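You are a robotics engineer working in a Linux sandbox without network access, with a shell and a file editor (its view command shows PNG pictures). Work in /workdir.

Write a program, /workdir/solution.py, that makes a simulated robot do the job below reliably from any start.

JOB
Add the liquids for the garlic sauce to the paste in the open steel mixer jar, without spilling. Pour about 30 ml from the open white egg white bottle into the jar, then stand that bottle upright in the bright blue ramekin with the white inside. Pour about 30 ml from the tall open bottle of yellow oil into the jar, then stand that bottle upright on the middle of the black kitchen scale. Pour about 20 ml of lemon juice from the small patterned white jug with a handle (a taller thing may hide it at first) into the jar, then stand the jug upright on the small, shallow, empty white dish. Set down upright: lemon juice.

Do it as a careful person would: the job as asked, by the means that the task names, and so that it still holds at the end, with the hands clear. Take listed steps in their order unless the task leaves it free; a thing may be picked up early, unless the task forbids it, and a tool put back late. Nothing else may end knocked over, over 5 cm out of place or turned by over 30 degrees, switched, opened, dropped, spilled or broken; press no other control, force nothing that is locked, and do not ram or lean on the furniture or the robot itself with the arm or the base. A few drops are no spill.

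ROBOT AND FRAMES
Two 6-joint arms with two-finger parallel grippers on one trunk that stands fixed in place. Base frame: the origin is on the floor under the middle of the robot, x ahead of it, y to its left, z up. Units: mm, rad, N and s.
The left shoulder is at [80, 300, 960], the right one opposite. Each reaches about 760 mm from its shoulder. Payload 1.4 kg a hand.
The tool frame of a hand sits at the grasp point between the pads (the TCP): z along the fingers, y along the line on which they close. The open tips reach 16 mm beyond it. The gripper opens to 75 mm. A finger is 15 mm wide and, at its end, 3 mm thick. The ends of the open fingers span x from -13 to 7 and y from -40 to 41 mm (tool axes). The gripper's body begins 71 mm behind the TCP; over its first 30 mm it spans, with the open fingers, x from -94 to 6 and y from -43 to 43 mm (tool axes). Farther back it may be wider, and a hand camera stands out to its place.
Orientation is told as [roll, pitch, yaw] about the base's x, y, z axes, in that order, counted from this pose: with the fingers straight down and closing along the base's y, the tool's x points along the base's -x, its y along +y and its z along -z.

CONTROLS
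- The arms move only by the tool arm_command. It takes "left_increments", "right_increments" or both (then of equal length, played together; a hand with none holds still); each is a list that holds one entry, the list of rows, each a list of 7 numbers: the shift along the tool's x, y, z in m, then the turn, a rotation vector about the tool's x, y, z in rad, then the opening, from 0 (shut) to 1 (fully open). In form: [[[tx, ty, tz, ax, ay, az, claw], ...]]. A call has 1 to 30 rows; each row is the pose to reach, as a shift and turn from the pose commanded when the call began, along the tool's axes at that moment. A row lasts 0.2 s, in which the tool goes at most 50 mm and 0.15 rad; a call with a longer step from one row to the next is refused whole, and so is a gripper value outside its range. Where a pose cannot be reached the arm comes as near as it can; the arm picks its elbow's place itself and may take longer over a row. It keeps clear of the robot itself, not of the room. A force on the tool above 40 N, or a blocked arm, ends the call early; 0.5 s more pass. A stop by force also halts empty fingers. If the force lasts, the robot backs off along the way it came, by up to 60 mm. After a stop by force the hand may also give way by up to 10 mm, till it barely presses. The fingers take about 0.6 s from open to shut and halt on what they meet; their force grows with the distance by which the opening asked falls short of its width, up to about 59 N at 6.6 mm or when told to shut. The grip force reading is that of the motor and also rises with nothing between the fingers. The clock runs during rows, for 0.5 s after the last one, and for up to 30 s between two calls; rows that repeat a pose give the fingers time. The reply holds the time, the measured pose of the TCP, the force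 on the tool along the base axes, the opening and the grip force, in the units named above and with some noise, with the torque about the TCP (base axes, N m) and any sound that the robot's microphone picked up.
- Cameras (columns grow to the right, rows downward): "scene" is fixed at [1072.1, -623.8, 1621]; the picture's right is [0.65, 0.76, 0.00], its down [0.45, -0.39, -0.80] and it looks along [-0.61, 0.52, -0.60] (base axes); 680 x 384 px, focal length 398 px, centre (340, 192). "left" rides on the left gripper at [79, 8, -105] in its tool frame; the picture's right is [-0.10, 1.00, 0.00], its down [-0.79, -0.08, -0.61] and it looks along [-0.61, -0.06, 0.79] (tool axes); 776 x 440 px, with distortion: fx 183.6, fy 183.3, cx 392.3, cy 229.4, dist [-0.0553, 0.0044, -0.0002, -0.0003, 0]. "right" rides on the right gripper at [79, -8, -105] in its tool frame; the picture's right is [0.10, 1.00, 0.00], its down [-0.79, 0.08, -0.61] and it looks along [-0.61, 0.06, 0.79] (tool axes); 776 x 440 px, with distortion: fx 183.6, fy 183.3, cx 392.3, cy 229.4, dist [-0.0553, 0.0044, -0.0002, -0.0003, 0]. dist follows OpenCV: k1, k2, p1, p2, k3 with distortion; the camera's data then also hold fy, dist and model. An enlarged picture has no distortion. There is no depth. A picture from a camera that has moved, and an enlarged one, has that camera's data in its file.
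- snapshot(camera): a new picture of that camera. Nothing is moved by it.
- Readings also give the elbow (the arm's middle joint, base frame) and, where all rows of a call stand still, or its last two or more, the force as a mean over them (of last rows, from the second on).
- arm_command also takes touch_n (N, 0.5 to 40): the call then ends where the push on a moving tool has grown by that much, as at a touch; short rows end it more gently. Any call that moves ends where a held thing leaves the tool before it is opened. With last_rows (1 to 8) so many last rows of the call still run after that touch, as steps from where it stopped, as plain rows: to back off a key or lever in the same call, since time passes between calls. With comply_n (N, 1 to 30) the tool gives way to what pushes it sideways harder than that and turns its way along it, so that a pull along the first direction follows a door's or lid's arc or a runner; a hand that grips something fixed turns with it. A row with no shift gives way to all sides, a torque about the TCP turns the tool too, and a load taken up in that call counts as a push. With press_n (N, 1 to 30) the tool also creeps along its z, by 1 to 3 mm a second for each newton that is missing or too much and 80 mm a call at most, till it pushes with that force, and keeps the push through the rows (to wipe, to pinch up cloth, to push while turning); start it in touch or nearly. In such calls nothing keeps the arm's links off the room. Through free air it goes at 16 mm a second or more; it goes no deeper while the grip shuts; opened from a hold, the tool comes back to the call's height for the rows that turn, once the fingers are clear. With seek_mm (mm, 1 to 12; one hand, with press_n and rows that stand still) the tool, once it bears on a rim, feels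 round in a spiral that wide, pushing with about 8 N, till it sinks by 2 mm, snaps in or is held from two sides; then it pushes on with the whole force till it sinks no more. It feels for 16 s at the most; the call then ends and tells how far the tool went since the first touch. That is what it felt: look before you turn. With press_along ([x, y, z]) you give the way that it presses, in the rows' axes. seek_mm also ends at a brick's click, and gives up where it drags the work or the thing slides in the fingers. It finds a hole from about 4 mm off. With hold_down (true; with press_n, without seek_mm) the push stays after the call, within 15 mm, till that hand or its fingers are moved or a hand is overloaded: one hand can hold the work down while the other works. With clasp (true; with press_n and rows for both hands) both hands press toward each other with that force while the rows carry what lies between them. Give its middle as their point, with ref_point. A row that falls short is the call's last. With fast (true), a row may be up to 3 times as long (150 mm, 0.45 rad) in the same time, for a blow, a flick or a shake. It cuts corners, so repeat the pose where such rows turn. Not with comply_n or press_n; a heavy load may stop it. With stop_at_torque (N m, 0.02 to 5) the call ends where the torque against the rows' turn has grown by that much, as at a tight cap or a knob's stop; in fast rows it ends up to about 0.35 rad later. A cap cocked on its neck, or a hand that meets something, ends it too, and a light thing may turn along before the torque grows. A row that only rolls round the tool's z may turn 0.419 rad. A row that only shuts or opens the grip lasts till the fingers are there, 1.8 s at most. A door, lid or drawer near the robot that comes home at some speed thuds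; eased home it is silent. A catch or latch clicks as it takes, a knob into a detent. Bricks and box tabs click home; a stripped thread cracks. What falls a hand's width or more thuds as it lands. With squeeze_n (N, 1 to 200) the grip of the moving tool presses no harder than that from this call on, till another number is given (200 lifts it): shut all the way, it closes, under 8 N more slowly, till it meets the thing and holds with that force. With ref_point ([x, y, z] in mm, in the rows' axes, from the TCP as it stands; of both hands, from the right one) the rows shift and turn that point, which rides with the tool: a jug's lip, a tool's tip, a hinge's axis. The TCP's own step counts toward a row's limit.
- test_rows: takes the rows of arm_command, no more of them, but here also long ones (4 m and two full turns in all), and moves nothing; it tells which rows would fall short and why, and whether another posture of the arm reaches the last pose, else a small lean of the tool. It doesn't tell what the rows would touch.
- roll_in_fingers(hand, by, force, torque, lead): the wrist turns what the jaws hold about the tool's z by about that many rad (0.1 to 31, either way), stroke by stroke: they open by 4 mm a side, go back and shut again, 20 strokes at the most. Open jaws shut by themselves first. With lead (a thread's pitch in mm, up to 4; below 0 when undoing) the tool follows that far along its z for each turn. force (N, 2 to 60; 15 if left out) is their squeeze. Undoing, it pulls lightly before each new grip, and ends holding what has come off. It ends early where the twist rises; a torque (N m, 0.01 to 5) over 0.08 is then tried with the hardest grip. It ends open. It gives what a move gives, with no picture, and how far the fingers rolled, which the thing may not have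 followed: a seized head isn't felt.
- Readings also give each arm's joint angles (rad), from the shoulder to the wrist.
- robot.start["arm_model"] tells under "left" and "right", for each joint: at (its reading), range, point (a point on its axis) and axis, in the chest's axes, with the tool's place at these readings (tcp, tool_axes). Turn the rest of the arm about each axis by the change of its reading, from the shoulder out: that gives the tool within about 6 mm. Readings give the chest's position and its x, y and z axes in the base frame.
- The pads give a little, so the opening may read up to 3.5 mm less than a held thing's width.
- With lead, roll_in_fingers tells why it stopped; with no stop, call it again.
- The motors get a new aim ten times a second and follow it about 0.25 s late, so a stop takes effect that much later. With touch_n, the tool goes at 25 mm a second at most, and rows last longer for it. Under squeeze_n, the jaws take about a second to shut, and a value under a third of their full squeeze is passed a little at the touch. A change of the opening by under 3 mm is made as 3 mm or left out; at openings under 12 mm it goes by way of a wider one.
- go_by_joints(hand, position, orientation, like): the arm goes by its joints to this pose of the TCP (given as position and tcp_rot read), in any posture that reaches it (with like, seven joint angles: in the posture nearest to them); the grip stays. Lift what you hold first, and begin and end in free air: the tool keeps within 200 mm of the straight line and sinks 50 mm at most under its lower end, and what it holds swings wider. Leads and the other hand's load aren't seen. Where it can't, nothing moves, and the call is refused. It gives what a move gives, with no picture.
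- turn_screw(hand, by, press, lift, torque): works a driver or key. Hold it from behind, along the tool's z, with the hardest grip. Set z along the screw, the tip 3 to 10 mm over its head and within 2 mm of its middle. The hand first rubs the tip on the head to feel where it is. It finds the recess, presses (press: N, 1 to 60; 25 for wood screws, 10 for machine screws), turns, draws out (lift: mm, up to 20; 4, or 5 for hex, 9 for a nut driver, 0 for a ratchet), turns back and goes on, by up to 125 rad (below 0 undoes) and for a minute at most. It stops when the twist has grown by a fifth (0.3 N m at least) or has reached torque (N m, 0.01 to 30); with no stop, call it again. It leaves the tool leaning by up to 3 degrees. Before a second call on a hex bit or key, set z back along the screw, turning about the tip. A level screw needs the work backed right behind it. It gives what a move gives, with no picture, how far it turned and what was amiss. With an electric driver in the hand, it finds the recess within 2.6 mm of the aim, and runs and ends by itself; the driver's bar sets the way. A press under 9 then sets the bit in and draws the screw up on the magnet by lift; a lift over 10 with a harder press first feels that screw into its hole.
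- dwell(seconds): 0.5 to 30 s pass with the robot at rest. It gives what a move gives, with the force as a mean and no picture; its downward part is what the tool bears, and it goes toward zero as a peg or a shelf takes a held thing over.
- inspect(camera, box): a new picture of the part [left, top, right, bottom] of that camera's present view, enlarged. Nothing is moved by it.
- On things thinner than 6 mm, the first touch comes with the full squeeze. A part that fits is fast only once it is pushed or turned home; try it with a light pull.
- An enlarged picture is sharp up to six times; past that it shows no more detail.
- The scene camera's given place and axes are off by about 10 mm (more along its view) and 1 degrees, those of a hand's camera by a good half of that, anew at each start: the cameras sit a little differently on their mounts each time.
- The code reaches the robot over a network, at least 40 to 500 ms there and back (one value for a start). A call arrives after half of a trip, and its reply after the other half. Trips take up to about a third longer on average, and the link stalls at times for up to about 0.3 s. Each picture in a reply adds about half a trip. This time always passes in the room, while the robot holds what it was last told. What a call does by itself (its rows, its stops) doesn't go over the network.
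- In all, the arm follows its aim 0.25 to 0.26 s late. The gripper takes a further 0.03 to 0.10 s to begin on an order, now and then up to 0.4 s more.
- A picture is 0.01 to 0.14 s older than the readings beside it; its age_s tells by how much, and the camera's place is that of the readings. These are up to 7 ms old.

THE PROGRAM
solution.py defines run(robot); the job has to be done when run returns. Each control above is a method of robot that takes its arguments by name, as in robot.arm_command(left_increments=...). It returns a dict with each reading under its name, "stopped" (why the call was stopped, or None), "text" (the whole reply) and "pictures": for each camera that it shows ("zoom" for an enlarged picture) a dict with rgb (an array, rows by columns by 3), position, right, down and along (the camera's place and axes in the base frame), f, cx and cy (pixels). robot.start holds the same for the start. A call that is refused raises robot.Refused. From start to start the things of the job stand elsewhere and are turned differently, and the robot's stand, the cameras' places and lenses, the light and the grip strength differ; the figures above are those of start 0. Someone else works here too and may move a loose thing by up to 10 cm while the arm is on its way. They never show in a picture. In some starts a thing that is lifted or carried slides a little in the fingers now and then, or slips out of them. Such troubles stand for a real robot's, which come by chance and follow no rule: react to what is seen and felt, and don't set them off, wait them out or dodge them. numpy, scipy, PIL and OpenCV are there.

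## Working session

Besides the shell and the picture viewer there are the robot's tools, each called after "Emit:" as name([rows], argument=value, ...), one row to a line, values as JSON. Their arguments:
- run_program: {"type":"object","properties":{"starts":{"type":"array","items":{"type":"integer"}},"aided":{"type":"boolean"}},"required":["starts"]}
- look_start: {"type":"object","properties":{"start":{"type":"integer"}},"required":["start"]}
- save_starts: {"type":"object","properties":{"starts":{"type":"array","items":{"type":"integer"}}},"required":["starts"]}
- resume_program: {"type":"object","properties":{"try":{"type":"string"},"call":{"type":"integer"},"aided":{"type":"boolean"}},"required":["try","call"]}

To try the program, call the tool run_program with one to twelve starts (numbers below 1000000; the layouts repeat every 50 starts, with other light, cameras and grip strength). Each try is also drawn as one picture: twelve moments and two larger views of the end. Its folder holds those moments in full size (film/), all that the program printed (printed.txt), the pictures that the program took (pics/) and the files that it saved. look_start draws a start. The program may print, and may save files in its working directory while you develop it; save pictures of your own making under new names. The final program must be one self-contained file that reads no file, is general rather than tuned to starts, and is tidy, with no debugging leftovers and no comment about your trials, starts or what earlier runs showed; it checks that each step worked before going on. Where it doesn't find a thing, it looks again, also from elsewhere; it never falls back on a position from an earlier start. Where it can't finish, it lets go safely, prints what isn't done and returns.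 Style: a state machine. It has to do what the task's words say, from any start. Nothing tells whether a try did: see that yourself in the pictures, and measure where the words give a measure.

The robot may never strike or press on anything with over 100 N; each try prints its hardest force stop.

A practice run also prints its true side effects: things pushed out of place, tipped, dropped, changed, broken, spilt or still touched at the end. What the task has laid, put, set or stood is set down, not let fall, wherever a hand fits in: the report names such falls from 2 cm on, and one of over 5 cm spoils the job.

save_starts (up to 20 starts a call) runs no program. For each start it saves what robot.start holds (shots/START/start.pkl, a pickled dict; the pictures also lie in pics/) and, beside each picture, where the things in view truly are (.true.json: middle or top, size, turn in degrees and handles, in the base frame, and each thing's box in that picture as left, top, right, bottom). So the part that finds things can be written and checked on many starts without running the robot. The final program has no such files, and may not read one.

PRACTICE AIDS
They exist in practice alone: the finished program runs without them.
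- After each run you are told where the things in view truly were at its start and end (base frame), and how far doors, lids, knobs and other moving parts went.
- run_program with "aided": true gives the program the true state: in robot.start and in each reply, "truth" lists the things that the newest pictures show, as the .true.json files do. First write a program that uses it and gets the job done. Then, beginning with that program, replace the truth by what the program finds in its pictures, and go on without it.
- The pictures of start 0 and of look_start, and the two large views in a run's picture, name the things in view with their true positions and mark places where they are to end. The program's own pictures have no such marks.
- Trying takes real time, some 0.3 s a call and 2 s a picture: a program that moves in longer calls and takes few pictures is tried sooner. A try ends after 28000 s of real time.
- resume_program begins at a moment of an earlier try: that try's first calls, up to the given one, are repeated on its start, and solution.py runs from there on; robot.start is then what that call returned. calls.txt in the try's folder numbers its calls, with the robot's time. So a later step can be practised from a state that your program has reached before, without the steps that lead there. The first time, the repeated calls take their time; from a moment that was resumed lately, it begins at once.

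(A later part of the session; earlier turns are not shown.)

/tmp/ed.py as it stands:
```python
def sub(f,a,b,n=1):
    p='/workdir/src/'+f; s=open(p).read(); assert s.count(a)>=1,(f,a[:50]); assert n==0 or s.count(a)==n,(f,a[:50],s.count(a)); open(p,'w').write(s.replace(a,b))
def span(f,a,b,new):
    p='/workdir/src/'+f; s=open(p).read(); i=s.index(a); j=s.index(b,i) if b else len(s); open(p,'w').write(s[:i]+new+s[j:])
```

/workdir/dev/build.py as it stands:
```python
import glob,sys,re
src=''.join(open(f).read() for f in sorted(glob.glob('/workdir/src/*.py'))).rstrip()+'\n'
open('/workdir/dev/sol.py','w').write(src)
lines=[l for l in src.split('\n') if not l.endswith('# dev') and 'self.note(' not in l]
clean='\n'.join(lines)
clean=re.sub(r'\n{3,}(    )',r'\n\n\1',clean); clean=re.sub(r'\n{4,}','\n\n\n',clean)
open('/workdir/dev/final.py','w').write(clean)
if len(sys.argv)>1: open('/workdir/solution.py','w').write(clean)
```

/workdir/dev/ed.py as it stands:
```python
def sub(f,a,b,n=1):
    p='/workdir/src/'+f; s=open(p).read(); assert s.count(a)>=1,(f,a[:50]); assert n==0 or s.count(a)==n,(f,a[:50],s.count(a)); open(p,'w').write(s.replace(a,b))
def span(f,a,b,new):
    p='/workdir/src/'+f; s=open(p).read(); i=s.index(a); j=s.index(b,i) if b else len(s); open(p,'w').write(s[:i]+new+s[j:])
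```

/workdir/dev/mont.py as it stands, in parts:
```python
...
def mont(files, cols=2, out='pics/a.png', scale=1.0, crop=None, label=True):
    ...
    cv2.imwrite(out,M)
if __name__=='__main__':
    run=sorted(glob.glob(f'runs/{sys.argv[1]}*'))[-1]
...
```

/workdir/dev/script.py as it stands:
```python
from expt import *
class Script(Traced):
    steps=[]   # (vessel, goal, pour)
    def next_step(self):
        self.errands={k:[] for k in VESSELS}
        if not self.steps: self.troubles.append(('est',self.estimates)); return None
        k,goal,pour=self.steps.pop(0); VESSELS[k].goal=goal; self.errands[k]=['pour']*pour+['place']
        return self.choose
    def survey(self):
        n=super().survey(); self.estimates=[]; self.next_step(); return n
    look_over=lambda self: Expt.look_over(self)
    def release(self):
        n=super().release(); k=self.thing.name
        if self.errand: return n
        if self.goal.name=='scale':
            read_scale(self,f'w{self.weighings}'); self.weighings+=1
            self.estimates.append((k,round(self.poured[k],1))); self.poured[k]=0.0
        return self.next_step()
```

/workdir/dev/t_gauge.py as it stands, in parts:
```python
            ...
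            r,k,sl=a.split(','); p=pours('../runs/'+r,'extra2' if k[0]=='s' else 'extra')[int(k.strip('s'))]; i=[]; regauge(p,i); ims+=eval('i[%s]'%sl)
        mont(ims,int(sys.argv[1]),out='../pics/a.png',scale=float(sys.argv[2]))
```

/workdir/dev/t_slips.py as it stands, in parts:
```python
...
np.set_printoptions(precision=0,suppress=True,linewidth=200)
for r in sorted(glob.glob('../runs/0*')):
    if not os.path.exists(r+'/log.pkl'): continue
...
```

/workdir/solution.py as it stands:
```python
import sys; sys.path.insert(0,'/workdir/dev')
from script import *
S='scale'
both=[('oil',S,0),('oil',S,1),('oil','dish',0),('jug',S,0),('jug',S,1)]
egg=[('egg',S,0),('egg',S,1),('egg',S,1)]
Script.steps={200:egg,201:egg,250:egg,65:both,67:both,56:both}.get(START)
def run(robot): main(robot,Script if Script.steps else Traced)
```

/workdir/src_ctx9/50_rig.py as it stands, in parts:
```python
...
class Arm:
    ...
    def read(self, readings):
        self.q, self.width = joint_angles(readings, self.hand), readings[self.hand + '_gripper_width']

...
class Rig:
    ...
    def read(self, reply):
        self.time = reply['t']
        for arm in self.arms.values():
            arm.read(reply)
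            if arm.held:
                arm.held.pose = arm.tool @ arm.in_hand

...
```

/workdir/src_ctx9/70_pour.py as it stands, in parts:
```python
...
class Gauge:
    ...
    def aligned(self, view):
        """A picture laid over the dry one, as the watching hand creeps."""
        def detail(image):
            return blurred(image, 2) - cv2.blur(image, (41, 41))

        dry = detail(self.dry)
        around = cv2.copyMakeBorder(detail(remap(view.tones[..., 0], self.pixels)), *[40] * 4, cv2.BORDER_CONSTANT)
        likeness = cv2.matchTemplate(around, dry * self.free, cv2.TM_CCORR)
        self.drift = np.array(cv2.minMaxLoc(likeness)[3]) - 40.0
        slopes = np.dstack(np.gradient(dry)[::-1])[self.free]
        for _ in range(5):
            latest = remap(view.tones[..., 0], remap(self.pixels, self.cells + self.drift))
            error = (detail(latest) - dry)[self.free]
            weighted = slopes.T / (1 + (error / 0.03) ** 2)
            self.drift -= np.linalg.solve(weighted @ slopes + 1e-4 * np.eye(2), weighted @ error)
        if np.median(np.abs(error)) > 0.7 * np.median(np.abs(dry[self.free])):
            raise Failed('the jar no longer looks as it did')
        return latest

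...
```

```bash
cd /workdir/dev; python3 - <<'E'
from ed import *
sub('70_pour.py',"> 0.7 * np.median(np.abs(dry[self.free]))","> 0.95 * np.median(np.abs(dry[self.free]))")
E
python3 build.py x; cd ..; rm -rf src_ctx11; cp -r src src_ctx11; python3 -m py_compile solution.py; python3 -m pyflakes solution.py 2>&1 | head; wc solution.py; grep -n "dev\b\|note(" solution.py; sed -n 1,200p solution.py
```

```text
python3.13: No module named pyflakes
  1966  12303 100420 solution.py
"""Pour egg white, oil and lemon juice into the mixer jar, and stand each vessel on its place.

The things are found by fitting their outlines to the pictures, which also calibrates the arms and the cameras.
For each liquid one hand grips the vessel from the side and tips it over the jar in small steps. The other hand's
camera watches the stream, and the amount is reckoned from where it begins, the vessel's shape and the tilt since.
The states of the job, and how it recovers from a slip or a thing that has moved, are in the class Job at the end.
"""
import itertools
import math
import time
from dataclasses import dataclass

import cv2
import numpy as np
from scipy.ndimage import median_filter
from scipy.optimize import least_squares
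from scipy.spatial import cKDTree
from scipy.spatial.transform import Rotation

# ---------------------------------------------------------------- geometry (mm, rad)

X, Y, Z = np.eye(3)
DEG = math.pi / 180
COUNTER = 900.0


def unit(v):
    return v / np.maximum(np.linalg.norm(v, axis=-1, keepdims=True), 1e-9)


def rot(axis, angle):
    """Rotation matrices about one axis, for any array of angles."""
    cross = np.cross(np.eye(3), axis)
    angle = np.asarray(angle, float)[..., None, None]
    return np.eye(3) + np.sin(angle) * cross + (1 - np.cos(angle)) * (cross @ cross)


def turn(vector):
    return Rotation.from_rotvec(vector).as_matrix()


def turn_of(matrix):
    return Rotation.from_matrix(matrix).as_rotvec()


def pose(R=np.eye(3), p=(0, 0, 0)):
    R, p = np.asarray(R, float), np.asarray(p, float)
    T = np.zeros(np.broadcast_shapes(R.shape[:-2], p.shape[:-1]) + (4, 4))
    T[..., :3, :3], T[..., :3, 3], T[..., 3, 3] = R, p, 1
    return T


def shift(*p):
    return pose(p=p if len(p) == 3 else p[0])


def inv(T):
    back = np.swapaxes(T[..., :3, :3], -1, -2)
    return pose(back, -(back @ T[..., :3, 3:])[..., 0])


def apply(T, points):
    points = np.asarray(points, float)
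    return points @ np.swapaxes(T[..., :3, :3], -1, -2) + (T[..., None, :3, 3] if points.ndim > 1 else T[..., :3, 3])


def nudged(T, delta):
    """T shifted by delta[:3] and turned about its origin by delta[3:], both in base axes."""
    return pose(turn(delta[..., 3:]) @ T[..., :3, :3], T[..., :3, 3] + delta[..., :3])


def difference(A, B):
    """The delta that nudges B onto A."""
    return np.concatenate([A[..., :3, 3] - B[..., :3, 3], turn_of(A[..., :3, :3] @ np.swapaxes(B[..., :3, :3], -1, -2))], -1)


def between(A, B, count=12):
    return nudged(A, np.linspace(0, 1, count)[:, None] * difference(B, A))


def polar(radius, angle, z=0.0):
    return np.stack(np.broadcast_arrays(radius * np.cos(angle), radius * np.sin(angle), z), -1)


def azimuth(v):
    return np.arctan2(v[..., 1], v[..., 0])


def wrap(angle):
    return (angle + math.pi) % (2 * math.pi) - math.pi


def lean(T):
    """The angle between a frame's z and the vertical."""
    return math.acos(np.clip(T[2, 2], -1, 1))


def heading(bearing, dip, roll=0.0):
    """Tool axes with the fingers pointing along a bearing, dipped below level, and the camera underneath."""
    return rot(Z, bearing) @ rot(Y, math.pi / 2 + np.asarray(dip)) @ rot(Z, roll)


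def along(line, step):
    """Evenly spaced points on a polyline, and its direction at each."""
    line = np.asarray(line, float)
    run = np.r_[0, np.cumsum(np.linalg.norm(np.diff(line, axis=0), axis=1))]
    count = max(1, round(run[-1] / step))
    at = (np.arange(count) + 0.5) * run[-1] / count
    points = np.stack([np.interp(at, run, column) for column in line.T], -1)
    return points, unit(np.diff(line, axis=0))[np.searchsorted(run, at) - 1]


# ---------------------------------------------------------------- arm kinematics

SIDE = {'left': 1.0, 'right': -1.0}
UPPER_ARM, FOREARM, FOREARM_BEND, WRIST = 264.0, 252.2, 0.2402, 74.0
STRAIGHTEST = math.cos(0.23)
WRIST_TO_TCP = np.array([44.0, 0.0, 166.4])
JOINT_RANGE = np.array([[-2.583, 3.019], [-1.536, 2.059], [0.035, 3.054],
                        [-1.536, 1.536], [0.035, 3.107], [-2.059, 2.059]])


def arm_base(hand):
    return np.array([60.0, 300.0 * SIDE[hand], 960.0])


def chain(hand, q):
    """Tool poses and the places of shoulder, elbow, forearm end and wrist for arrays of joint angles."""
    q, side = np.asarray(q, float), SIDE[hand]
    bearing = -side * q[..., 0]
    pitch = q[..., 1] + q[..., 2] + q[..., 3]
    links = [arm_base(hand) + polar(20.0, bearing)]
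    for length, angle in (UPPER_ARM, q[..., 1]), (FOREARM, q[..., 1] + q[..., 2] - FOREARM_BEND), (WRIST, pitch):
        links.append(links[-1] + length * polar(np.sin(angle), bearing, np.cos(angle)))
    R = rot(Z, bearing) @ rot(Y, pitch) @ rot(X, side * (math.pi / 2 - q[..., 4])) @ rot(Z, -side * q[..., 5])
    return pose(R, links[-1] + R @ WRIST_TO_TCP), np.stack(links, -2)


def forward(hand, q):
    return chain(hand, q)[0]


def room_in_range(q):
    return np.minimum(q - JOINT_RANGE[:, 0], JOINT_RANGE[:, 1] - q).min(-1)


def inverse(hand, T):
    """Joint angles for arrays of tool poses, and the angle left to the nearest limit (below 0: out of reach)."""
    side, R = SIDE[hand], T[..., :3, :3]
    wrist = T[..., :3, 3] - R @ WRIST_TO_TCP - arm_base(hand)
    bearing = azimuth(wrist)
    M = rot(Z, -bearing) @ R
    pitch = (np.arctan2(M[..., 0, 2], M[..., 2, 2]) + 0.8) % (2 * math.pi) - 0.8
    out = np.hypot(wrist[..., 0], wrist[..., 1]) - 20 - WRIST * np.sin(pitch)
    up = wrist[..., 2] - WRIST * np.cos(pitch)
    stretch = (out ** 2 + up ** 2 - UPPER_ARM ** 2 - FOREARM ** 2) / (2 * UPPER_ARM * FOREARM)
    bend = np.arccos(np.clip(stretch, -1, STRAIGHTEST))
    shoulder = np.arctan2(out, up) - np.arctan2(FOREARM * np.sin(bend), UPPER_ARM + FOREARM * np.cos(bend))
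    elbow = bend + FOREARM_BEND
    q = np.stack([-side * bearing, shoulder, elbow, pitch - shoulder - elbow,
                  math.pi / 2 + side * np.arcsin(np.clip(M[..., 1, 2], -1, 1)),
                  -side * np.arctan2(M[..., 1, 0], M[..., 1, 1])], -1)
    off_singular = np.minimum(bend - 0.25 - 4 * np.maximum(stretch - STRAIGHTEST, 0), np.hypot(wrist[..., 0], wrist[..., 1]) / 300 - 0.25)
    return q, np.minimum(room_in_range(q), off_singular)


# ---------------------------------------------------------------- shapes of the things

# A cue is the change of (lightness, redness, yellowness) across an edge, or on a line against both its sides.
ANY, DARKER, LIGHTER, WHITER = (0, 0, 0), (-1, 0, 0), (1, 0, 0), (0.3, 0.3, 0.9)
BLUER, TEAL, YELLOW, BROWN = (-0.3, -0.3, -0.9), (-0.5, -1.0, -0.5), (0, 0.5, 1.0), (-0.7, 0.7, 0.4)


def circle(radius, z, step=9.0):
    return polar(radius, np.linspace(0, 2 * math.pi, max(8, round(2 * math.pi * radius / step)), endpoint=False), z)


def block(*spans, step=14.0):
    """Points on the faces of a box."""
    grid = np.stack(np.meshgrid(*[np.linspace(a, b, 2 + int((b - a) / step)) for a, b in spans]), -1).reshape(-1, 3)
    return grid[np.any((grid == grid.min(0)) | (grid == grid.max(0)), axis=1)]


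class Shape:
    """The outline of a thing in its own frame, z up from the middle of its foot.

    wall:    (radius, z) from foot to top, for a round thing
    outline: (lowest z, highest z, cue) of the stretches of the wall that show as a silhouette
    rings:   (radius, z, cue, width); width 0 is an edge, its cue holding on the side of the thing's middle
    wires:   (polyline, cue, width) fixed in the thing; an edge's cue holds on its left, seen from above
    tubes:   (polyline, radius, cue), such as a handle
    paint:   (colour, radius, z) of surfaces that face a camera
    body:    points on the surface, for a thing that is not round
    """

    def __init__(self, wall, outline=(), rings=(), wires=(), tubes=(), paint=(), body=None):
        self.wall = np.array(wall, float)
        self.outline, self.rings, self.wires, self.tubes, self.paint = outline, rings, wires, tubes, paint
        self.radius, self.height = self.wall.max(0)
        self.round, self.turnable = body is None, len(wires) + len(tubes) > 0
```

```bash
cd /workdir; python3 - <<'E'
import ast,builtins,re
src=open('solution.py').read(); t=ast.parse(src)
names={n.id for n in ast.walk(t) if isinstance(n,ast.Name) and isinstance(n.ctx,ast.Load)}
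stored={n.id for n in ast.walk(t) if isinstance(n,ast.Name) and isinstance(n.ctx,ast.Store)}|{n.name for n in ast.walk(t) if isinstance(n,(ast.FunctionDef,ast.ClassDef))}|{a.arg for n in ast.walk(t) if isinstance(n,ast.arguments) for a in n.args+n.kwonlyargs+[x for x in (n.vararg,n.kwarg) if x]}|{(a.asname or a.name) for n in ast.walk(t) if isinstance(n,(ast.Import,ast.ImportFrom)) for a in n.names}|{n.name for n in ast.walk(t) if isinstance(n,ast.ExceptHandler)}
print('undefined',names-stored-set(dir(builtins)))
attrs={n.attr for n in ast.walk(t) if isinstance(n,ast.Attribute) and isinstance(n.ctx,ast.Load)}
sa={n.attr for n in ast.walk(t) if isinstance(n,ast.Attribute) and isinstance(n.ctx,ast.Store)}
selfl={n.attr for n in ast.walk(t) if isinstance(n,ast.Attribute) and isinstance(n.ctx,ast.Load) and isinstance(n.value,ast.Name) and n.value.id=='self'}
print('self attrs never set',selfl-sa-stored)
print('unused names',{x for x in stored-names-attrs if x})
print('unused attrs',sa-attrs)
print(max(map(len,src.split('\n'))))
E
cat src/50_rig.py
```

```text
undefined set()
self attrs never set set()
unused names {'_', '__init__'}
unused attrs set()
138
# ---------------------------------------------------------------- moving the arms and taking pictures

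ROW_TIME = 0.2
MM_PER_STEP = np.array([1, 1, 1, 200, 200, 200])    # how far the hand's parts go for a shift or turn of the tool
JOINT_FRICTION = np.array([0.24, 0.28, 0.4, 0.42, 0.39, 0.3]) * DEG
JOINT_STIFFNESS = np.array([45, 45, 110, 10, 10, 11]) * 1000.0
COMMAND_RANGE = JOINT_RANGE + [0.012, -0.012] + np.outer(np.arange(6) == 2, [FOREARM_BEND + 0.05, 0])
BRISK, STEADY, SLOW, CREEP = (200.0, 0.62), (140.0, 0.5), (50.0, 0.25), (50.0, 0.1)


class Failed(Exception):
    """A step did not work."""


def densely(poses):
    """A path through these poses in small steps."""
    legs = [between(A, B, 2 + int(np.abs(difference(B, A) * MM_PER_STEP).max() / 15))
            for A, B in zip(poses, poses[1:])]
    return np.concatenate([legs[0][:1]] + [leg[1:] for leg in legs])


def timed(path, pace):
    """The poses along a path, one for each row, easing in and out."""
    steps = difference(path[1:], path[:-1])
    durations = np.maximum(*(np.linalg.norm(part, axis=1) / speed for part, speed in zip(np.hsplit(steps, 2), pace))) + 1e-6
    ends = np.cumsum(durations)
    count = math.ceil(ends[-1] / ROW_TIME)
    count += min(count - 1, 2)
    rates = np.minimum(np.minimum(np.arange(1, count + 1), np.arange(count, 0, -1)), 3)
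    times = np.cumsum(rates) / rates.sum() * ends[-1]
    k = np.minimum(np.searchsorted(ends, times), len(steps) - 1)
    return nudged(path[k], steps[k] * (1 + (times - ends[k]) / durations[k])[:, None])


class Arm:
    """One arm: its readings, what it holds, and what its soft joints need on top of a wanted posture."""

    def __init__(self, hand, calibration, readings):
        self.hand, self.calibration = hand, calibration
        self.read(readings)
        self.command, self.opening = forward(hand, self.q), FULL_OPENING
        self.last_way, self.bias = np.zeros(6), np.zeros(6)
        self.held, self.in_hand, self.weight = None, np.eye(4), 0.0

    def read(self, readings):
        self.q, self.width = joint_angles(readings, self.hand), readings[self.hand + '_gripper_width']

    @property
    def tool(self):
        return self.calibration.tool(self.hand, self.q)

    def joints(self, T):
        return self.calibration.joints(self.hand, T)

    def parts(self):
        return self.calibration.arm_parts(self.hand, self.q, self.width)

    def sag(self, q):
        """How far each joint gives under one newton at the middle of the held thing."""
        middle = apply(self.in_hand, [0, 0, 0.38 * self.held.shape.height]) if self.held else np.zeros(3)
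        height = apply(forward(self.hand, q[..., None, :] + 1e-3 * np.r_[np.zeros((1, 6)), np.eye(6)]), middle)[..., 2]
        return (height[..., 1:] - height[..., :1]) / 1e-3 / JOINT_STIFFNESS

    def commands(self, poses, weight):
        """The poses to command so that the tool goes through the given ones, its load changing to weight at the start."""
        q = self.joints(densely([self.tool, *poses]))[0]
        ways = [self.last_way]
        for step in np.diff(q, axis=0):
            ways.append(np.clip(ways[-1] + step / (0.1 * DEG), -1, 1))
        self.last_way, self.weight = ways[-1], weight
        wanted = np.clip(q + JOINT_FRICTION * ways + weight * self.sag(q) + self.bias, *COMMAND_RANGE.T)
        return np.concatenate([self.command[None], forward(self.hand, wanted)])

    def swing_to(self, q):
        """The poses on the way to a posture if each joint turns evenly."""
        return list(self.calibration.tool(self.hand, np.linspace(self.q, q, 12)[1:]))

    def learn(self):
        """Put down what the joints lack of their command to the load first, and the rest to a bias."""
        lack = inverse(self.hand, self.command)[0] - self.q - JOINT_FRICTION * self.last_way
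        sag = self.sag(self.q)
        if self.weight > 0:
            self.weight = max(0.1, lack @ sag / (sag @ sag))
        self.bias = lack - self.weight * sag


class Rig:
    """The robot: moves, grips and pictures."""

    def __init__(self, robot):
        self.robot, self.time = robot, robot.start['t']
        self.began = self.pause = 0.0
        self.world = World(robot.start)
        self.arms = {hand: Arm(hand, self.world.calibration, robot.start) for hand in SIDE}

    def other(self, arm):
        return next(other for other in self.arms.values() if other is not arm)

    def play(self, rows):
        """Command a list of poses for each of one or both arms."""
        length = max(map(len, rows.values()))
        for first in range(0, length, 30):
            call = {}
            for arm, poses in rows.items():
                poses = poses[np.minimum(np.arange(first, min(first + 30, length)), len(poses) - 1)]
                steps = inv(arm.command) @ poses
                claw = np.full(len(poses), arm.opening / FULL_OPENING)
                call[arm.hand + '_increments'] = [np.c_[steps[:, :3, 3] / 1000, turn_of(steps[:, :3, :3]), claw].tolist()]
                arm.command = poses[-1]
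            before, duration = self.time, ROW_TIME * len(poses) + 0.5
            self.take(self.robot.arm_command(**call), rows)
            self.began, self.pause = self.time - duration, self.time - duration - before

    def read(self, reply):
        self.time = reply['t']
        for arm in self.arms.values():
            arm.read(reply)
            if arm.held:
                arm.held.pose = arm.tool @ arm.in_hand

    def take(self, reply, moved):
        self.read(reply)
        short = any(arm.hand + ' hand out of reach' in reply['text'] for arm in moved)
        if reply['stopped'] or short:
            for arm in moved:
                self.stay(arm)
            raise Failed(reply['stopped'] or 'a pose was out of reach')

    def stay(self, arm):
        """A call that ends early leaves the commanded pose unknown: command one that keeps the arm where it is."""
        arm.weight, arm.bias = arm.weight * (arm.width > 10), np.zeros(6)
        q = arm.q + arm.weight * arm.sag(arm.q)
        T = arm.command = forward(arm.hand, q)
        angles = Rotation.from_matrix(T[:3, :3] * [-1, 1, -1]).as_euler('xyz')
        try:
            self.read(self.robot.go_by_joints(hand=arm.hand, position=T[:3, 3].tolist(), orientation=angles.tolist(),
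                                              like=np.insert(q, 2, 0).tolist()))
        except self.robot.Refused:
            arm.command = forward(arm.hand, arm.q)

    def move(self, arm, poses, pace=STEADY, weight=None):
        self.move_all({arm: poses}, pace, weight)

    def move_all(self, paths, pace=BRISK, weight=None):
        self.play({arm: timed(arm.commands(poses, arm.weight if weight is None else weight), pace) for arm, poses in paths.items()})
        for arm in paths:
            arm.learn()

    def nudge(self, arm, start, goal, pace):
        """Move on by the step between two poses, leaving the allowances for load and friction as they are."""
        q = inverse(arm.hand, arm.command)[0] + arm.joints(goal)[0] - arm.joints(start)[0]
        self.play({arm: timed(np.array([arm.command, forward(arm.hand, np.clip(q, *COMMAND_RANGE.T))]), pace)})

    def settle(self, arm, T, within=2.0):
        for _ in range(3):
            if np.linalg.norm(difference(arm.tool, T) * [1, 1, 1, 120, 120, 120]) < within:
                break
            self.move(arm, [T], SLOW)

    def grip(self, arm, opening):
        arm.opening = opening
        self.play({arm: np.array([arm.command] * 4)})

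    def view(self, picture, camera):
        view = View(picture, camera, {hand: (arm.q, arm.width) for hand, arm in self.arms.items()})
        view.pose = self.world.calibration.camera(view)
        return view

    def picture(self, camera):
        return self.view(self.robot.snapshot(camera=camera)['pictures'][camera], camera)

    def enlarged(self, wide, pixels):
        """A new, enlarged picture of the part of a wide view that has these pixels."""
        low = np.clip(pixels.min(0), 0, wide.size - 20)
        high = np.clip(pixels.max(0), low + 19, wide.size - 1)
        reply = self.robot.inspect(camera=wide.camera, box=[*map(float, low), *map(float, high)])
        return self.view(reply['pictures']['zoom'], wide.camera)
```

Emit:
run_program(starts=[30,31,32,33])

```text
start 30: the program ran to its end; ended at 377 s after 358 calls; force stops 0; side effects: none; picture: runs/031_start30/film.png
truly, at the start (base frame, mm): egg white bottle middle [525.0, 223.0, 969.0], turned 105.0 degrees; steel mixer jar middle [654.0, -20.0, 986.0], turned -180.0 degrees; ramekin middle [651.0, 341.0, 923.0], turned -141.0 degrees; oil bottle middle [639.0, -152.0, 1009.0], turned 9.0 degrees; kitchen scale pan top [598.0, -350.0, 918.0], turned -90.0 degrees; lemon juice jug middle [747.0, -273.0, 940.0], turned 76.0 degrees; dip dish middle [516.0, -180.0, 913.0], turned -52.0 degrees; kitchen scale tare button middle [494.0, -405.0, 919.0], slid to -0.0 (shut 0.0, open 2.0); egg white bottle cap middle [550.0, 350.0, 908.0], turned -90.0 degrees; kitchen scale middle [580.0, -350.0, 909.0], turned -90.0 degrees; lid clip middle [510.0, 591.0, 918.0], turned to 0.0 degrees (shut 0.0, open 95.0); lid clip middle [636.0, 534.0, 918.0], turned to 0.0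 degrees (shut 0.0, open 95.0); domed lid middle [590.0, 600.0, 950.0], turned -90.0 degrees; small feed cap middle [590.0, 600.0, 1004.0], turned -90.0 degrees; top drawer middle [689.0, -58.0, 779.0], slid to 0.0 (shut 0.0, open 475.0); salt pot middle [750.0, -515.0, 920.0], turned -90.0 degrees
truly, at the end (base frame, mm): egg white bottle middle [650.0, 344.0, 977.0], turned 118.0 degrees; steel mixer jar middle [654.0, -20.0, 986.0], turned -180.0 degrees; ramekin middle [651.0, 341.0, 923.0], turned -141.0 degrees; oil bottle middle [600.0, -353.0, 1027.0], turned -35.0 degrees; kitchen scale pan top [598.0, -350.0, 918.0], turned -90.0 degrees; lemon juice jug middle [526.0, -164.0, 948.0], turned 67.0 degrees; dip dish middle [516.0, -180.0, 913.0], turned -52.0 degrees; kitchen scale tare button middle [494.0, -405.0, 919.0], slid to -0.0 (shut 0.0, open 2.0); egg white bottle cap middle [550.0, 350.0, 908.0], turned -90.0 degrees; kitchen scale middle [580.0, -350.0, 909.0], turned -90.0 degrees; small feed cap middle [590.0, 600.0, 1004.0], turned -90.0 degrees; lid clip middle [510.0, 591.0, 918.0], turned to 0.0 degrees (shut 0.0, open 95.0); domed lid middle [590.0, 600.0, 950.0], turned -90.0 degrees; lid clip middle [636.0, 534.0, 918.0], turned to 0.0 degrees (shut 0.0, open 95.0)
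truly, parts that move: kitchen scale tare button slides from 0 (shut) to 2 (open) mm: -0 at the start, -0 to -0 on the way, -0 at the end; lid clip turns from 0 (shut) to 95 (open) degrees: 0 at the start, 0 to 0 on the way, 0 at the end; lid clip turns from 0 (shut) to 95 (open) degrees: 0 at the start, 0 to 0 on the way, 0 at the end; top drawer slides from 0 (shut) to 475 (open) mm: 0 at the start, 0 to 0 on the way, 0 at the end; speed dial turns from 0 (shut) to 120 (open) degrees: 0 at the start, 0 to 0 on the way, 0 at the end; overload reset button slides from 0 (shut) to 3 (open) mm: -0 at the start, -0 to -0 on the way, -0 at the end; lid clip turns from 0 (shut) to 95 (open) degrees: 0 at the start, 0 to 0 on the way, 0 at the end; drive coupler turns from 0 (shut) to 360 (open) degrees: -0 at the start, -0 to -0 on the way, -0 at the end
All three liquids are poured and their vessels stand in place.

start 31: the program ran to its end; ended at 434 s after 356 calls; force stops 0; side effects: none; picture: runs/031_start31/film.png
truly, at the start (base frame, mm): egg white bottle middle [415.0, 177.0, 969.0], turned -58.0 degrees; steel mixer jar middle [554.0, -20.0, 986.0], turned -180.0 degrees; ramekin middle [557.0, 288.0, 923.0], turned -9.0 degrees; oil bottle middle [503.0, -191.0, 1009.0], turned 115.0 degrees; kitchen scale pan top [498.0, -350.0, 918.0], turned -90.0 degrees; lemon juice jug middle [620.0, -184.0, 940.0], turned 90.0 degrees; dip dish middle [391.0, -146.0, 913.0], turned -5.0 degrees; kitchen scale tare button middle [394.0, -405.0, 919.0], slid to -0.0 (shut 0.0, open 2.0); egg white bottle cap middle [450.0, 350.0, 908.0], turned -90.0 degrees; kitchen scale middle [480.0, -350.0, 909.0], turned -90.0 degrees; lid clip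 middle [410.0, 591.0, 918.0], turned to 0.0 degrees (shut 0.0, open 95.0); lid clip middle [536.0, 534.0, 918.0], turned to 0.0 degrees (shut 0.0, open 95.0); domed lid middle [490.0, 600.0, 950.0], turned -90.0 degrees; small feed cap middle [490.0, 600.0, 1004.0], turned -90.0 degrees; top drawer middle [589.0, -58.0, 779.0], slid to 0.0 (shut 0.0, open 475.0); whipping rotor middle [570.0, -20.0, 941.0], turned to -0.0 degrees (shut 0.0, open 360.0)
truly, at the end (base frame, mm): egg white bottle middle [555.0, 290.0, 977.0], turned -41.0 degrees; steel mixer jar middle [554.0, -20.0, 986.0], turned -180.0 degrees; ramekin middle [557.0, 288.0, 923.0], turned -9.0 degrees; oil bottle middle [498.0, -350.0, 1027.0], turned 96.0 degrees; kitchen scale pan top [498.0, -350.0, 918.0], turned -90.0 degrees; lemon juice jug middle [396.0, -133.0, 948.0], turned 73.0 degrees; dip dish middle [391.0, -146.0, 913.0], turned -4.0 degrees; kitchen scale tare button middle [394.0, -405.0, 919.0], slid to -0.0 (shut 0.0, open 2.0); egg white bottle cap middle [450.0, 350.0, 908.0], turned -90.0 degrees; kitchen scale middle [480.0, -350.0, 909.0], turned -90.0 degrees; small feed cap middle [490.0, 600.0, 1004.0], turned -90.0 degrees; lid clip middle [410.0, 591.0, 918.0], turned to 0.0 degrees (shut 0.0, open 95.0); lid clip middle [536.0, 534.0, 918.0], turned to 0.0 degrees (shut 0.0, open 95.0); domed lid middle [490.0, 600.0, 950.0], turned -90.0 degrees; salt pot middle [650.0, -515.0, 920.0], turned -90.0 degrees; speed dial middle [662.0, 103.0, 970.0], turned to 0.0 degrees (shut 0.0, open 120.0)
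truly, parts that move: kitchen scale tare button slides from 0 (shut) to 2 (open) mm: -0 at the start, -0 to -0 on the way, -0 at the end; lid clip turns from 0 (shut) to 95 (open) degrees: 0 at the start, 0 to 0 on the way, 0 at the end; lid clip turns from 0 (shut) to 95 (open) degrees: 0 at the start, 0 to 0 on the way, 0 at the end; top drawer slides from 0 (shut) to 475 (open) mm: 0 at the start, 0 to 0 on the way, 0 at the end; whipping rotor turns from 0 (shut) to 360 (open) degrees: -0 at the start, -0 to -0 on the way, -0 at the end; speed dial turns from 0 (shut) to 120 (open) degrees: 0 at the start, 0 to 0 on the way, 0 at the end; overload reset button slides from 0 (shut) to 3 (open) mm: -0 at the start, -0 to -0 on the way, -0 at the end; drive coupler turns from 0 (shut) to 360 (open) degrees: -0 at the start, -0 to -0 on the way, -0 at the end
All three liquids are poured and their vessels stand in place.

start 32: the program ran to its end; ended at 382 s after 338 calls; force stops 0; side effects: none; picture: runs/031_start32/film.png
truly, at the start (base frame, mm): egg white bottle middle [517.0, 152.0, 969.0], turned 2.0 degrees; steel mixer jar middle [654.0, -20.0, 986.0], turned -180.0 degrees; ramekin middle [594.0, 251.0, 923.0], turned -87.0 degrees; oil bottle middle [635.0, -162.0, 1009.0], turned -131.0 degrees; kitchen scale pan top [598.0, -350.0, 918.0], turned -90.0 degrees; lemon juice jug middle [730.0, -225.0, 940.0], turned -90.0 degrees; dip dish middle [488.0, -182.0, 913.0], turned -172.0 degrees; kitchen scale tare button middle [494.0, -405.0, 919.0], slid to -0.0 (shut 0.0, open 2.0); egg white bottle cap middle [550.0, 350.0, 908.0], turned -90.0 degrees; kitchen scale middle [580.0, -350.0, 909.0], turned -90.0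 degrees; lid clip middle [510.0, 591.0, 918.0], turned to 0.0 degrees (shut 0.0, open 95.0); lid clip middle [636.0, 534.0, 918.0], turned to 0.0 degrees (shut 0.0, open 95.0); domed lid middle [590.0, 600.0, 950.0], turned -90.0 degrees; small feed cap middle [590.0, 600.0, 1004.0], turned -90.0 degrees; top drawer middle [689.0, -58.0, 779.0], slid to 0.0 (shut 0.0, open 475.0); whipping rotor middle [670.0, -20.0, 941.0], turned to -0.0 degrees (shut 0.0, open 360.0)
truly, at the end (base frame, mm): egg white bottle middle [593.0, 254.0, 977.0], turned 10.0 degrees; steel mixer jar middle [654.0, -20.0, 986.0], turned 180.0 degrees; ramekin middle [594.0, 251.0, 923.0], turned -87.0 degrees; oil bottle middle [597.0, -353.0, 1027.0], turned -145.0 degrees; kitchen scale pan top [598.0, -350.0, 918.0], turned -90.0 degrees; lemon juice jug middle [507.0, -187.0, 948.0], turned -26.0 degrees; dip dish middle [488.0, -182.0, 913.0], turned -172.0 degrees; kitchen scale tare button middle [494.0, -405.0, 919.0], slid to -0.0 (shut 0.0, open 2.0); egg white bottle cap middle [550.0, 350.0, 908.0], turned -90.0 degrees; kitchen scale middle [580.0, -350.0, 909.0], turned -90.0 degrees; small feed cap middle [590.0, 600.0, 1004.0], turned -90.0 degrees; lid clip middle [510.0, 591.0, 918.0], turned to 0.0 degrees (shut 0.0, open 95.0); domed lid middle [590.0, 600.0, 950.0], turned -90.0 degrees; lid clip middle [636.0, 534.0, 918.0], turned to 0.0 degrees (shut 0.0, open 95.0)
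truly, parts that move: kitchen scale tare button slides from 0 (shut) to 2 (open) mm: -0 at the start, -0 to -0 on the way, -0 at the end; lid clip turns from 0 (shut) to 95 (open) degrees: 0 at the start, 0 to 0 on the way, 0 at the end; lid clip turns from 0 (shut) to 95 (open) degrees: 0 at the start, 0 to 0 on the way, 0 at the end; top drawer slides from 0 (shut) to 475 (open) mm: 0 at the start, 0 to 0 on the way, 0 at the end; whipping rotor turns from 0 (shut) to 360 (open) degrees: -0 at the start, -0 to -0 on the way, -0 at the end; speed dial turns from 0 (shut) to 120 (open) degrees: 0 at the start, 0 to 0 on the way, 0 at the end; overload reset button slides from 0 (shut) to 3 (open) mm: -0 at the start, -0 to -0 on the way, -0 at the end; lid clip turns from 0 (shut) to 95 (open) degrees: 0 at the start, 0 to 0 on the way, 0 at the end
All three liquids are poured and their vessels stand in place.

start 33: the program ran to its end; ended at 369 s after 422 calls; force stops 0; side effects: none; picture: runs/031_start33/film.png
truly, at the start (base frame, mm): egg white bottle middle [589.0, 239.0, 969.0], turned 40.0 degrees; steel mixer jar middle [636.0, -4.0, 986.0], turned -178.0 degrees; ramekin middle [631.0, 346.0, 923.0], turned -90.0 degrees; oil bottle middle [638.0, -214.0, 1009.0], turned 103.0 degrees; kitchen scale pan top [598.0, -350.0, 918.0], turned -90.0 degrees; lemon juice jug middle [730.0, -225.0, 940.0], turned -90.0 degrees; dip dish middle [533.0, -172.0, 913.0], turned 9.0 degrees; kitchen scale tare button middle [494.0, -405.0, 919.0], slid to -0.0 (shut 0.0, open 2.0); egg white bottle cap middle [550.0, 350.0, 908.0], turned -90.0 degrees; kitchen scale middle [580.0, -350.0, 909.0], turned -90.0 degrees; lid clip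 middle [510.0, 591.0, 918.0], turned to 0.0 degrees (shut 0.0, open 95.0); lid clip middle [636.0, 534.0, 918.0], turned to 0.0 degrees (shut 0.0, open 95.0); domed lid middle [590.0, 600.0, 950.0], turned -90.0 degrees; small feed cap middle [590.0, 600.0, 1004.0], turned -90.0 degrees; top drawer middle [689.0, -58.0, 779.0], slid to 0.0 (shut 0.0, open 475.0); salt pot middle [750.0, -515.0, 920.0], turned -90.0 degrees
truly, at the end (base frame, mm): egg white bottle middle [628.0, 346.0, 977.0], turned 51.0 degrees; steel mixer jar middle [636.0, -4.0, 986.0], turned -178.0 degrees; ramekin middle [631.0, 346.0, 923.0], turned -90.0 degrees; oil bottle middle [598.0, -353.0, 1027.0], turned 89.0 degrees; kitchen scale pan top [598.0, -350.0, 918.0], turned -90.0 degrees; lemon juice jug middle [548.0, -176.0, 948.0], turned -30.0 degrees; dip dish middle [533.0, -172.0, 913.0], turned 9.0 degrees; kitchen scale tare button middle [494.0, -405.0, 919.0], slid to -0.0 (shut 0.0, open 2.0); egg white bottle cap middle [550.0, 350.0, 908.0], turned -90.0 degrees; kitchen scale middle [580.0, -350.0, 909.0], turned -90.0 degrees; small feed cap middle [590.0, 600.0, 1004.0], turned -90.0 degrees; lid clip middle [510.0, 591.0, 918.0], turned to 0.0 degrees (shut 0.0, open 95.0); domed lid middle [590.0, 600.0, 950.0], turned -90.0 degrees; lid clip middle [636.0, 534.0, 918.0], turned to 0.0 degrees (shut 0.0, open 95.0)
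truly, parts that move: kitchen scale tare button slides from 0 (shut) to 2 (open) mm: -0 at the start, -0 to -0 on the way, -0 at the end; lid clip turns from 0 (shut) to 95 (open) degrees: 0 at the start, 0 to 0 on the way, 0 at the end; lid clip turns from 0 (shut) to 95 (open) degrees: 0 at the start, 0 to 0 on the way, 0 at the end; top drawer slides from 0 (shut) to 475 (open) mm: 0 at the start, 0 to 0 on the way, 0 at the end; whipping rotor turns from 0 (shut) to 360 (open) degrees: -0 at the start, -0 to -0 on the way, -0 at the end; speed dial turns from 0 (shut) to 120 (open) degrees: 0 at the start, 0 to 0 on the way, 0 at the end; overload reset button slides from 0 (shut) to 3 (open) mm: -0 at the start, -0 to -0 on the way, -0 at the end; drive coupler turns from 0 (shut) to 360 (open) degrees: -0 at the start, -0 to -0 on the way, -0 at the end
release: the lemon juice jug does not stand well on the dish
All three liquids are poured and their vessels stand in place.
```

```bash
cd /workdir; ls runs/031_start33 runs/031_start33/film; ls runs/031_start33/pics | wc -l; tail -130 runs/031_start33/calls.txt | cut -c1-150 | head -20; ls runs/031_start33/pics | tail -5
```

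```text
runs/031_start33:
calls.txt
film
film.png
pics
printed.txt
solution.py

runs/031_start33/film:
00_0s.png
01_47s.png
02_71s.png
03_88s.png
04_105s.png
05_126s.png
06_158s.png
07_186s.png
08_218s.png
09_260s.png
10_324s.png
11_369s.png
480
293 262.2 s snapshot
294 262.4 s inspect
295 262.6 s inspect
296 262.7 s inspect
297 262.8 s snapshot
298 263.0 s snapshot
299 266.5 s arm_command
300 266.6 s snapshot
301 269.6 s arm_command
302 269.7 s snapshot
303 272.5 s arm_command
304 275.2 s arm_command
305 275.4 s snapshot
306 278.4 s arm_command
307 278.5 s snapshot
308 279.4 s arm_command
309 279.4 s snapshot
310 279.6 s inspect
311 281.2 s arm_command
312 281.3 s inspect
454_zoom.png
455_left.json
455_left.png
456_right.json
456_right.png
```

View /workdir/runs/031_start33/film.png

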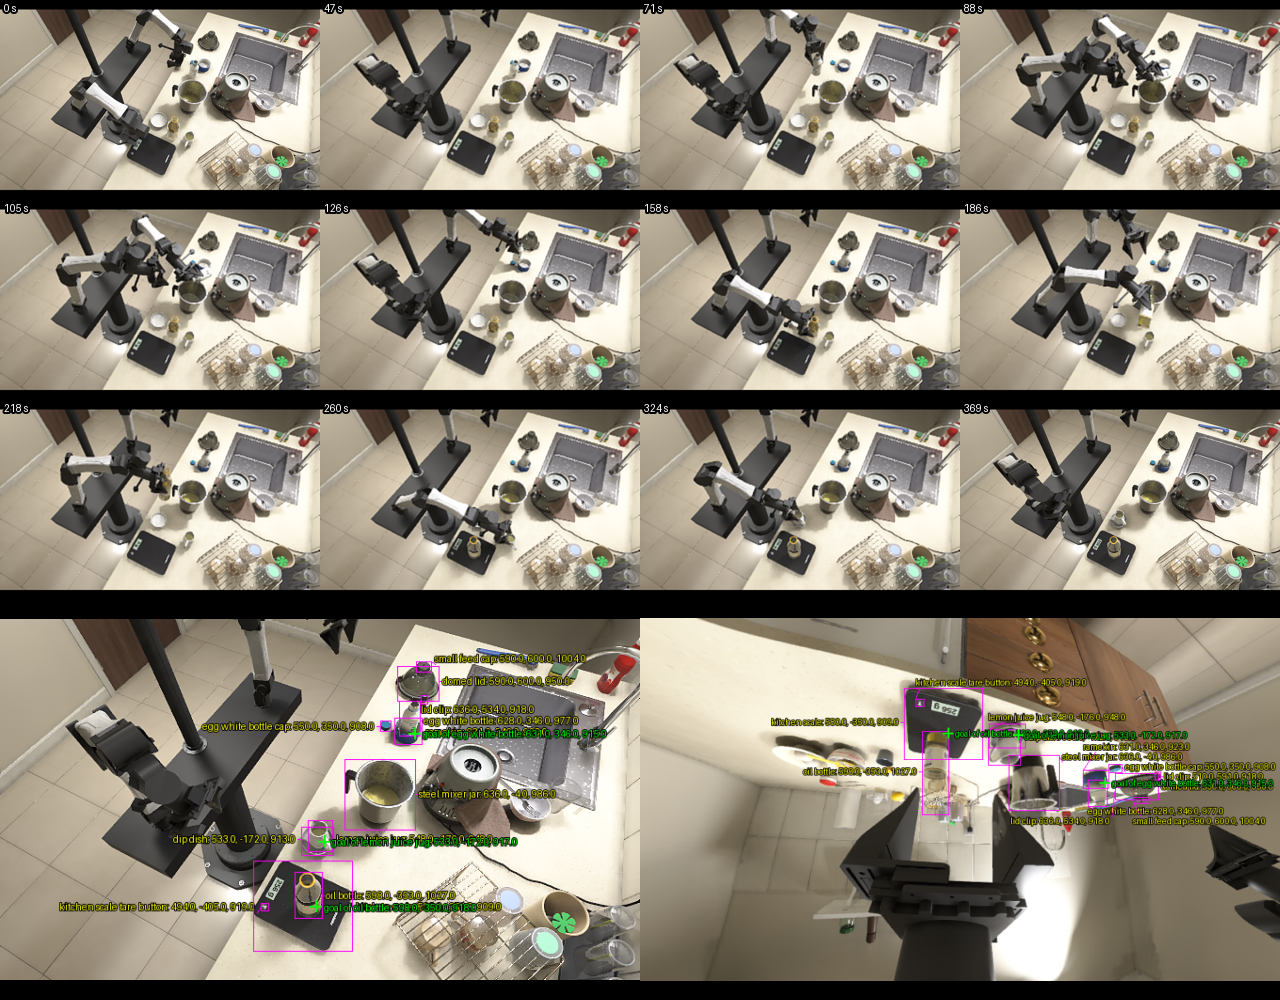

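```bash
cd /workdir; tail -62 runs/031_start33/calls.txt | awk '{printf "%s:%s:%s ", $1,$2,substr($4,1,4)}'; echo; ls runs/031_start33/pics/*.png | tail -45 | xargs -n1 basename | tr '\n' ' '; cat runs/031_start33/pics/456_right.json | head -c 800
```

```text
361:320.6:arm_ 362:321.8:arm_ 363:322.6:arm_ 364:323.7:arm_ 365:325.7:arm_ 366:327.3:arm_ 367:327.4:snap 368:327.5:insp 369:327.6:insp 370:327.7:insp 371:327.9:snap 372:328.0:snap 373:331.3:arm_ 374:331.3:insp 375:331.4:insp 376:331.6:insp 377:331.7:snap 378:331.8:snap 379:335.1:arm_ 380:335.2:snap 381:336.8:arm_ 382:336.9:snap 383:338.1:arm_ 384:338.2:snap 385:340.2:arm_ 386:341.1:arm_ 387:341.9:arm_ 388:341.9:snap 389:345.2:arm_ 390:345.2:snap 391:345.4:insp 392:345.5:snap 393:345.6:snap 394:346.5:arm_ 395:348.1:arm_ 396:348.1:snap 397:348.3:insp 398:348.4:snap 399:348.5:snap 400:351.2:arm_ 401:351.3:snap 402:351.4:insp 403:351.6:insp 404:351.7:insp 405:351.8:snap 406:351.9:snap 407:352.3:snap 408:354.9:arm_ 409:354.9:snap 410:357.4:arm_ 411:357.4:snap 412:359.2:arm_ 413:360.4:arm_ 414:361.2:arm_ 415:362.4:arm_ 416:364.1:arm_ 417:365.7:arm_ 418:365.8:snap 419:365.9:insp 420:366.0:snap 421:366.1:snap 422:368.6:arm_ 
381_zoom.png 382_zoom.png 383_zoom.png 384_left.png 385_right.png 386_right.png 388_right.png 390_right.png 392_right.png 400_right.png 401_zoom.png 402_zoom.png 403_zoom.png 404_left.png 405_right.png 407_zoom.png 408_zoom.png 409_zoom.png 410_left.png 411_right.png 413_right.png 415_right.png 417_right.png 422_right.png 424_right.png 425_zoom.png 426_left.png 427_right.png 430_right.png 431_zoom.png 432_left.png 433_right.png 435_right.png 436_zoom.png 437_zoom.png 438_zoom.png 439_left.png 440_right.png 441_right.png 443_right.png 445_right.png 453_right.png 454_zoom.png 455_left.png 456_right.png {"position":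 [333.6, -228.3, 967.4], "right": [-0.2804, 0.953, -0.1151], "down": [-0.3346, 0.0153, 0.9423], "along": [0.8997, 0.3027, 0.3146], "f": 183.6, "cx": 392.3, "cy": 229.4, "fy": 183.3, "dist": [-0.0553, 0.0044, -0.0002, -0.0003, 0], "model": "radial", "age_s": 0.026}
```

```bash
cd /workdir/dev; cat > fcalls.py <<'E'
"""pictures of a final run by call number: fcalls.py RUN n,n COLS SCALE [crop]"""
import sys,glob,cv2
from mont import mont
def files_of(run):
    calls=[l.split() for l in open(run+'/calls.txt') if l[0].isdigit()]
    ns=[int(c[0]) for c in calls if c[3] in('snapshot','inspect')]
    fs=sorted([f for f in glob.glob(run+'/pics/*.png') if not f.split('/')[-1].startswith('000')],key=lambda f:int(f.split('/')[-1].split('_')[0]))
    assert len(ns)==len(fs),(len(ns),len(fs))
    return dict(zip(ns,fs))
if __name__=='__main__':
    F=files_of('../runs/'+sys.argv[1]); ims=[]; crop=eval(sys.argv[5]) if len(sys.argv)>5 else None
    for n in eval('['+sys.argv[2]+']'):
        f=F[n]; im=cv2.imread(f)
        if crop and im.shape[1]==776 and 'zoom' not in f: im=im[crop[1]:crop[3],crop[0]:crop[2]]
        if 'zoom' not in f and 'scene' not in f: im=im[::-1,::-1].copy()
        cv2.putText(im,str(n),(3,16),0,0.6,(0,255,255),2); ims.append(im)
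    mont(ims,int(sys.argv[3]),out='../pics/a.png',scale=float(sys.argv[4]))
E
python3 fcalls.py 031_start33 359,367,368,372,380,382,384,388,390,391,396,397,411,418,419 4 0.6 "(180,20,620,330)" || head -5 ../runs/031_start33/calls.txt
```

```text
1 2.2 s arm_command
2 4.1 s arm_command
3 4.2 s snapshot
4 4.4 s inspect
5 4.5 s snapshotTraceback (most recent call last):
  File "/workdir/dev/fcalls.py", line 13, in <module>
    f=F[n]; im=cv2.imread(f)
      ~^^^
KeyError: 359
```

View /workdir/pics/a.png

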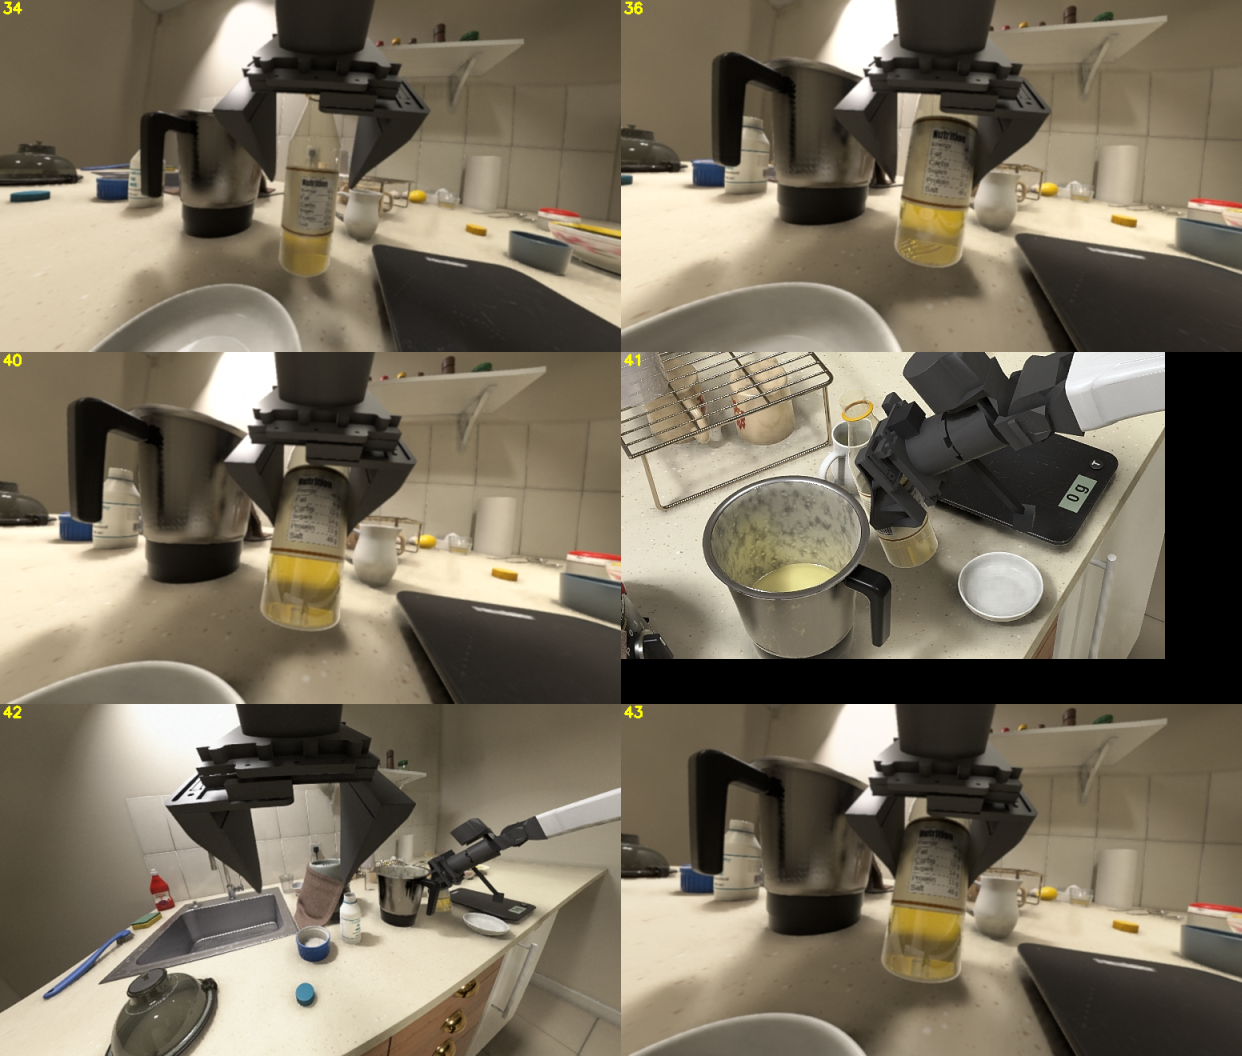

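```bash
cd /workdir/dev; sed -n 345,361p ../runs/031_start33/calls.txt | awk '{printf "%s:%s:%s ", $1,$2,substr($4,1,4)}'; N=$(awk '$1<361 && $4=="snapshot"{n=$1} END{print n}' ../runs/031_start33/calls.txt); python3 fcalls.py 031_start33 $N,367,372,384,388,390,396,411,418,369,391,419 4 0.7 "(180,20,620,330)"
```

```text
345:301.8:arm_ 346:303.1:arm_ 347:306.6:arm_ 348:309.4:arm_ 349:309.5:insp 350:309.6:insp 351:309.7:insp 352:309.8:snap 353:309.9:snap 354:310.2:snap 355:313.6:arm_ 356:313.7:snap 357:316.3:arm_ 358:316.4:snap 359:318.8:arm_ 360:318.9:snap 361:320.6:arm_ 
```

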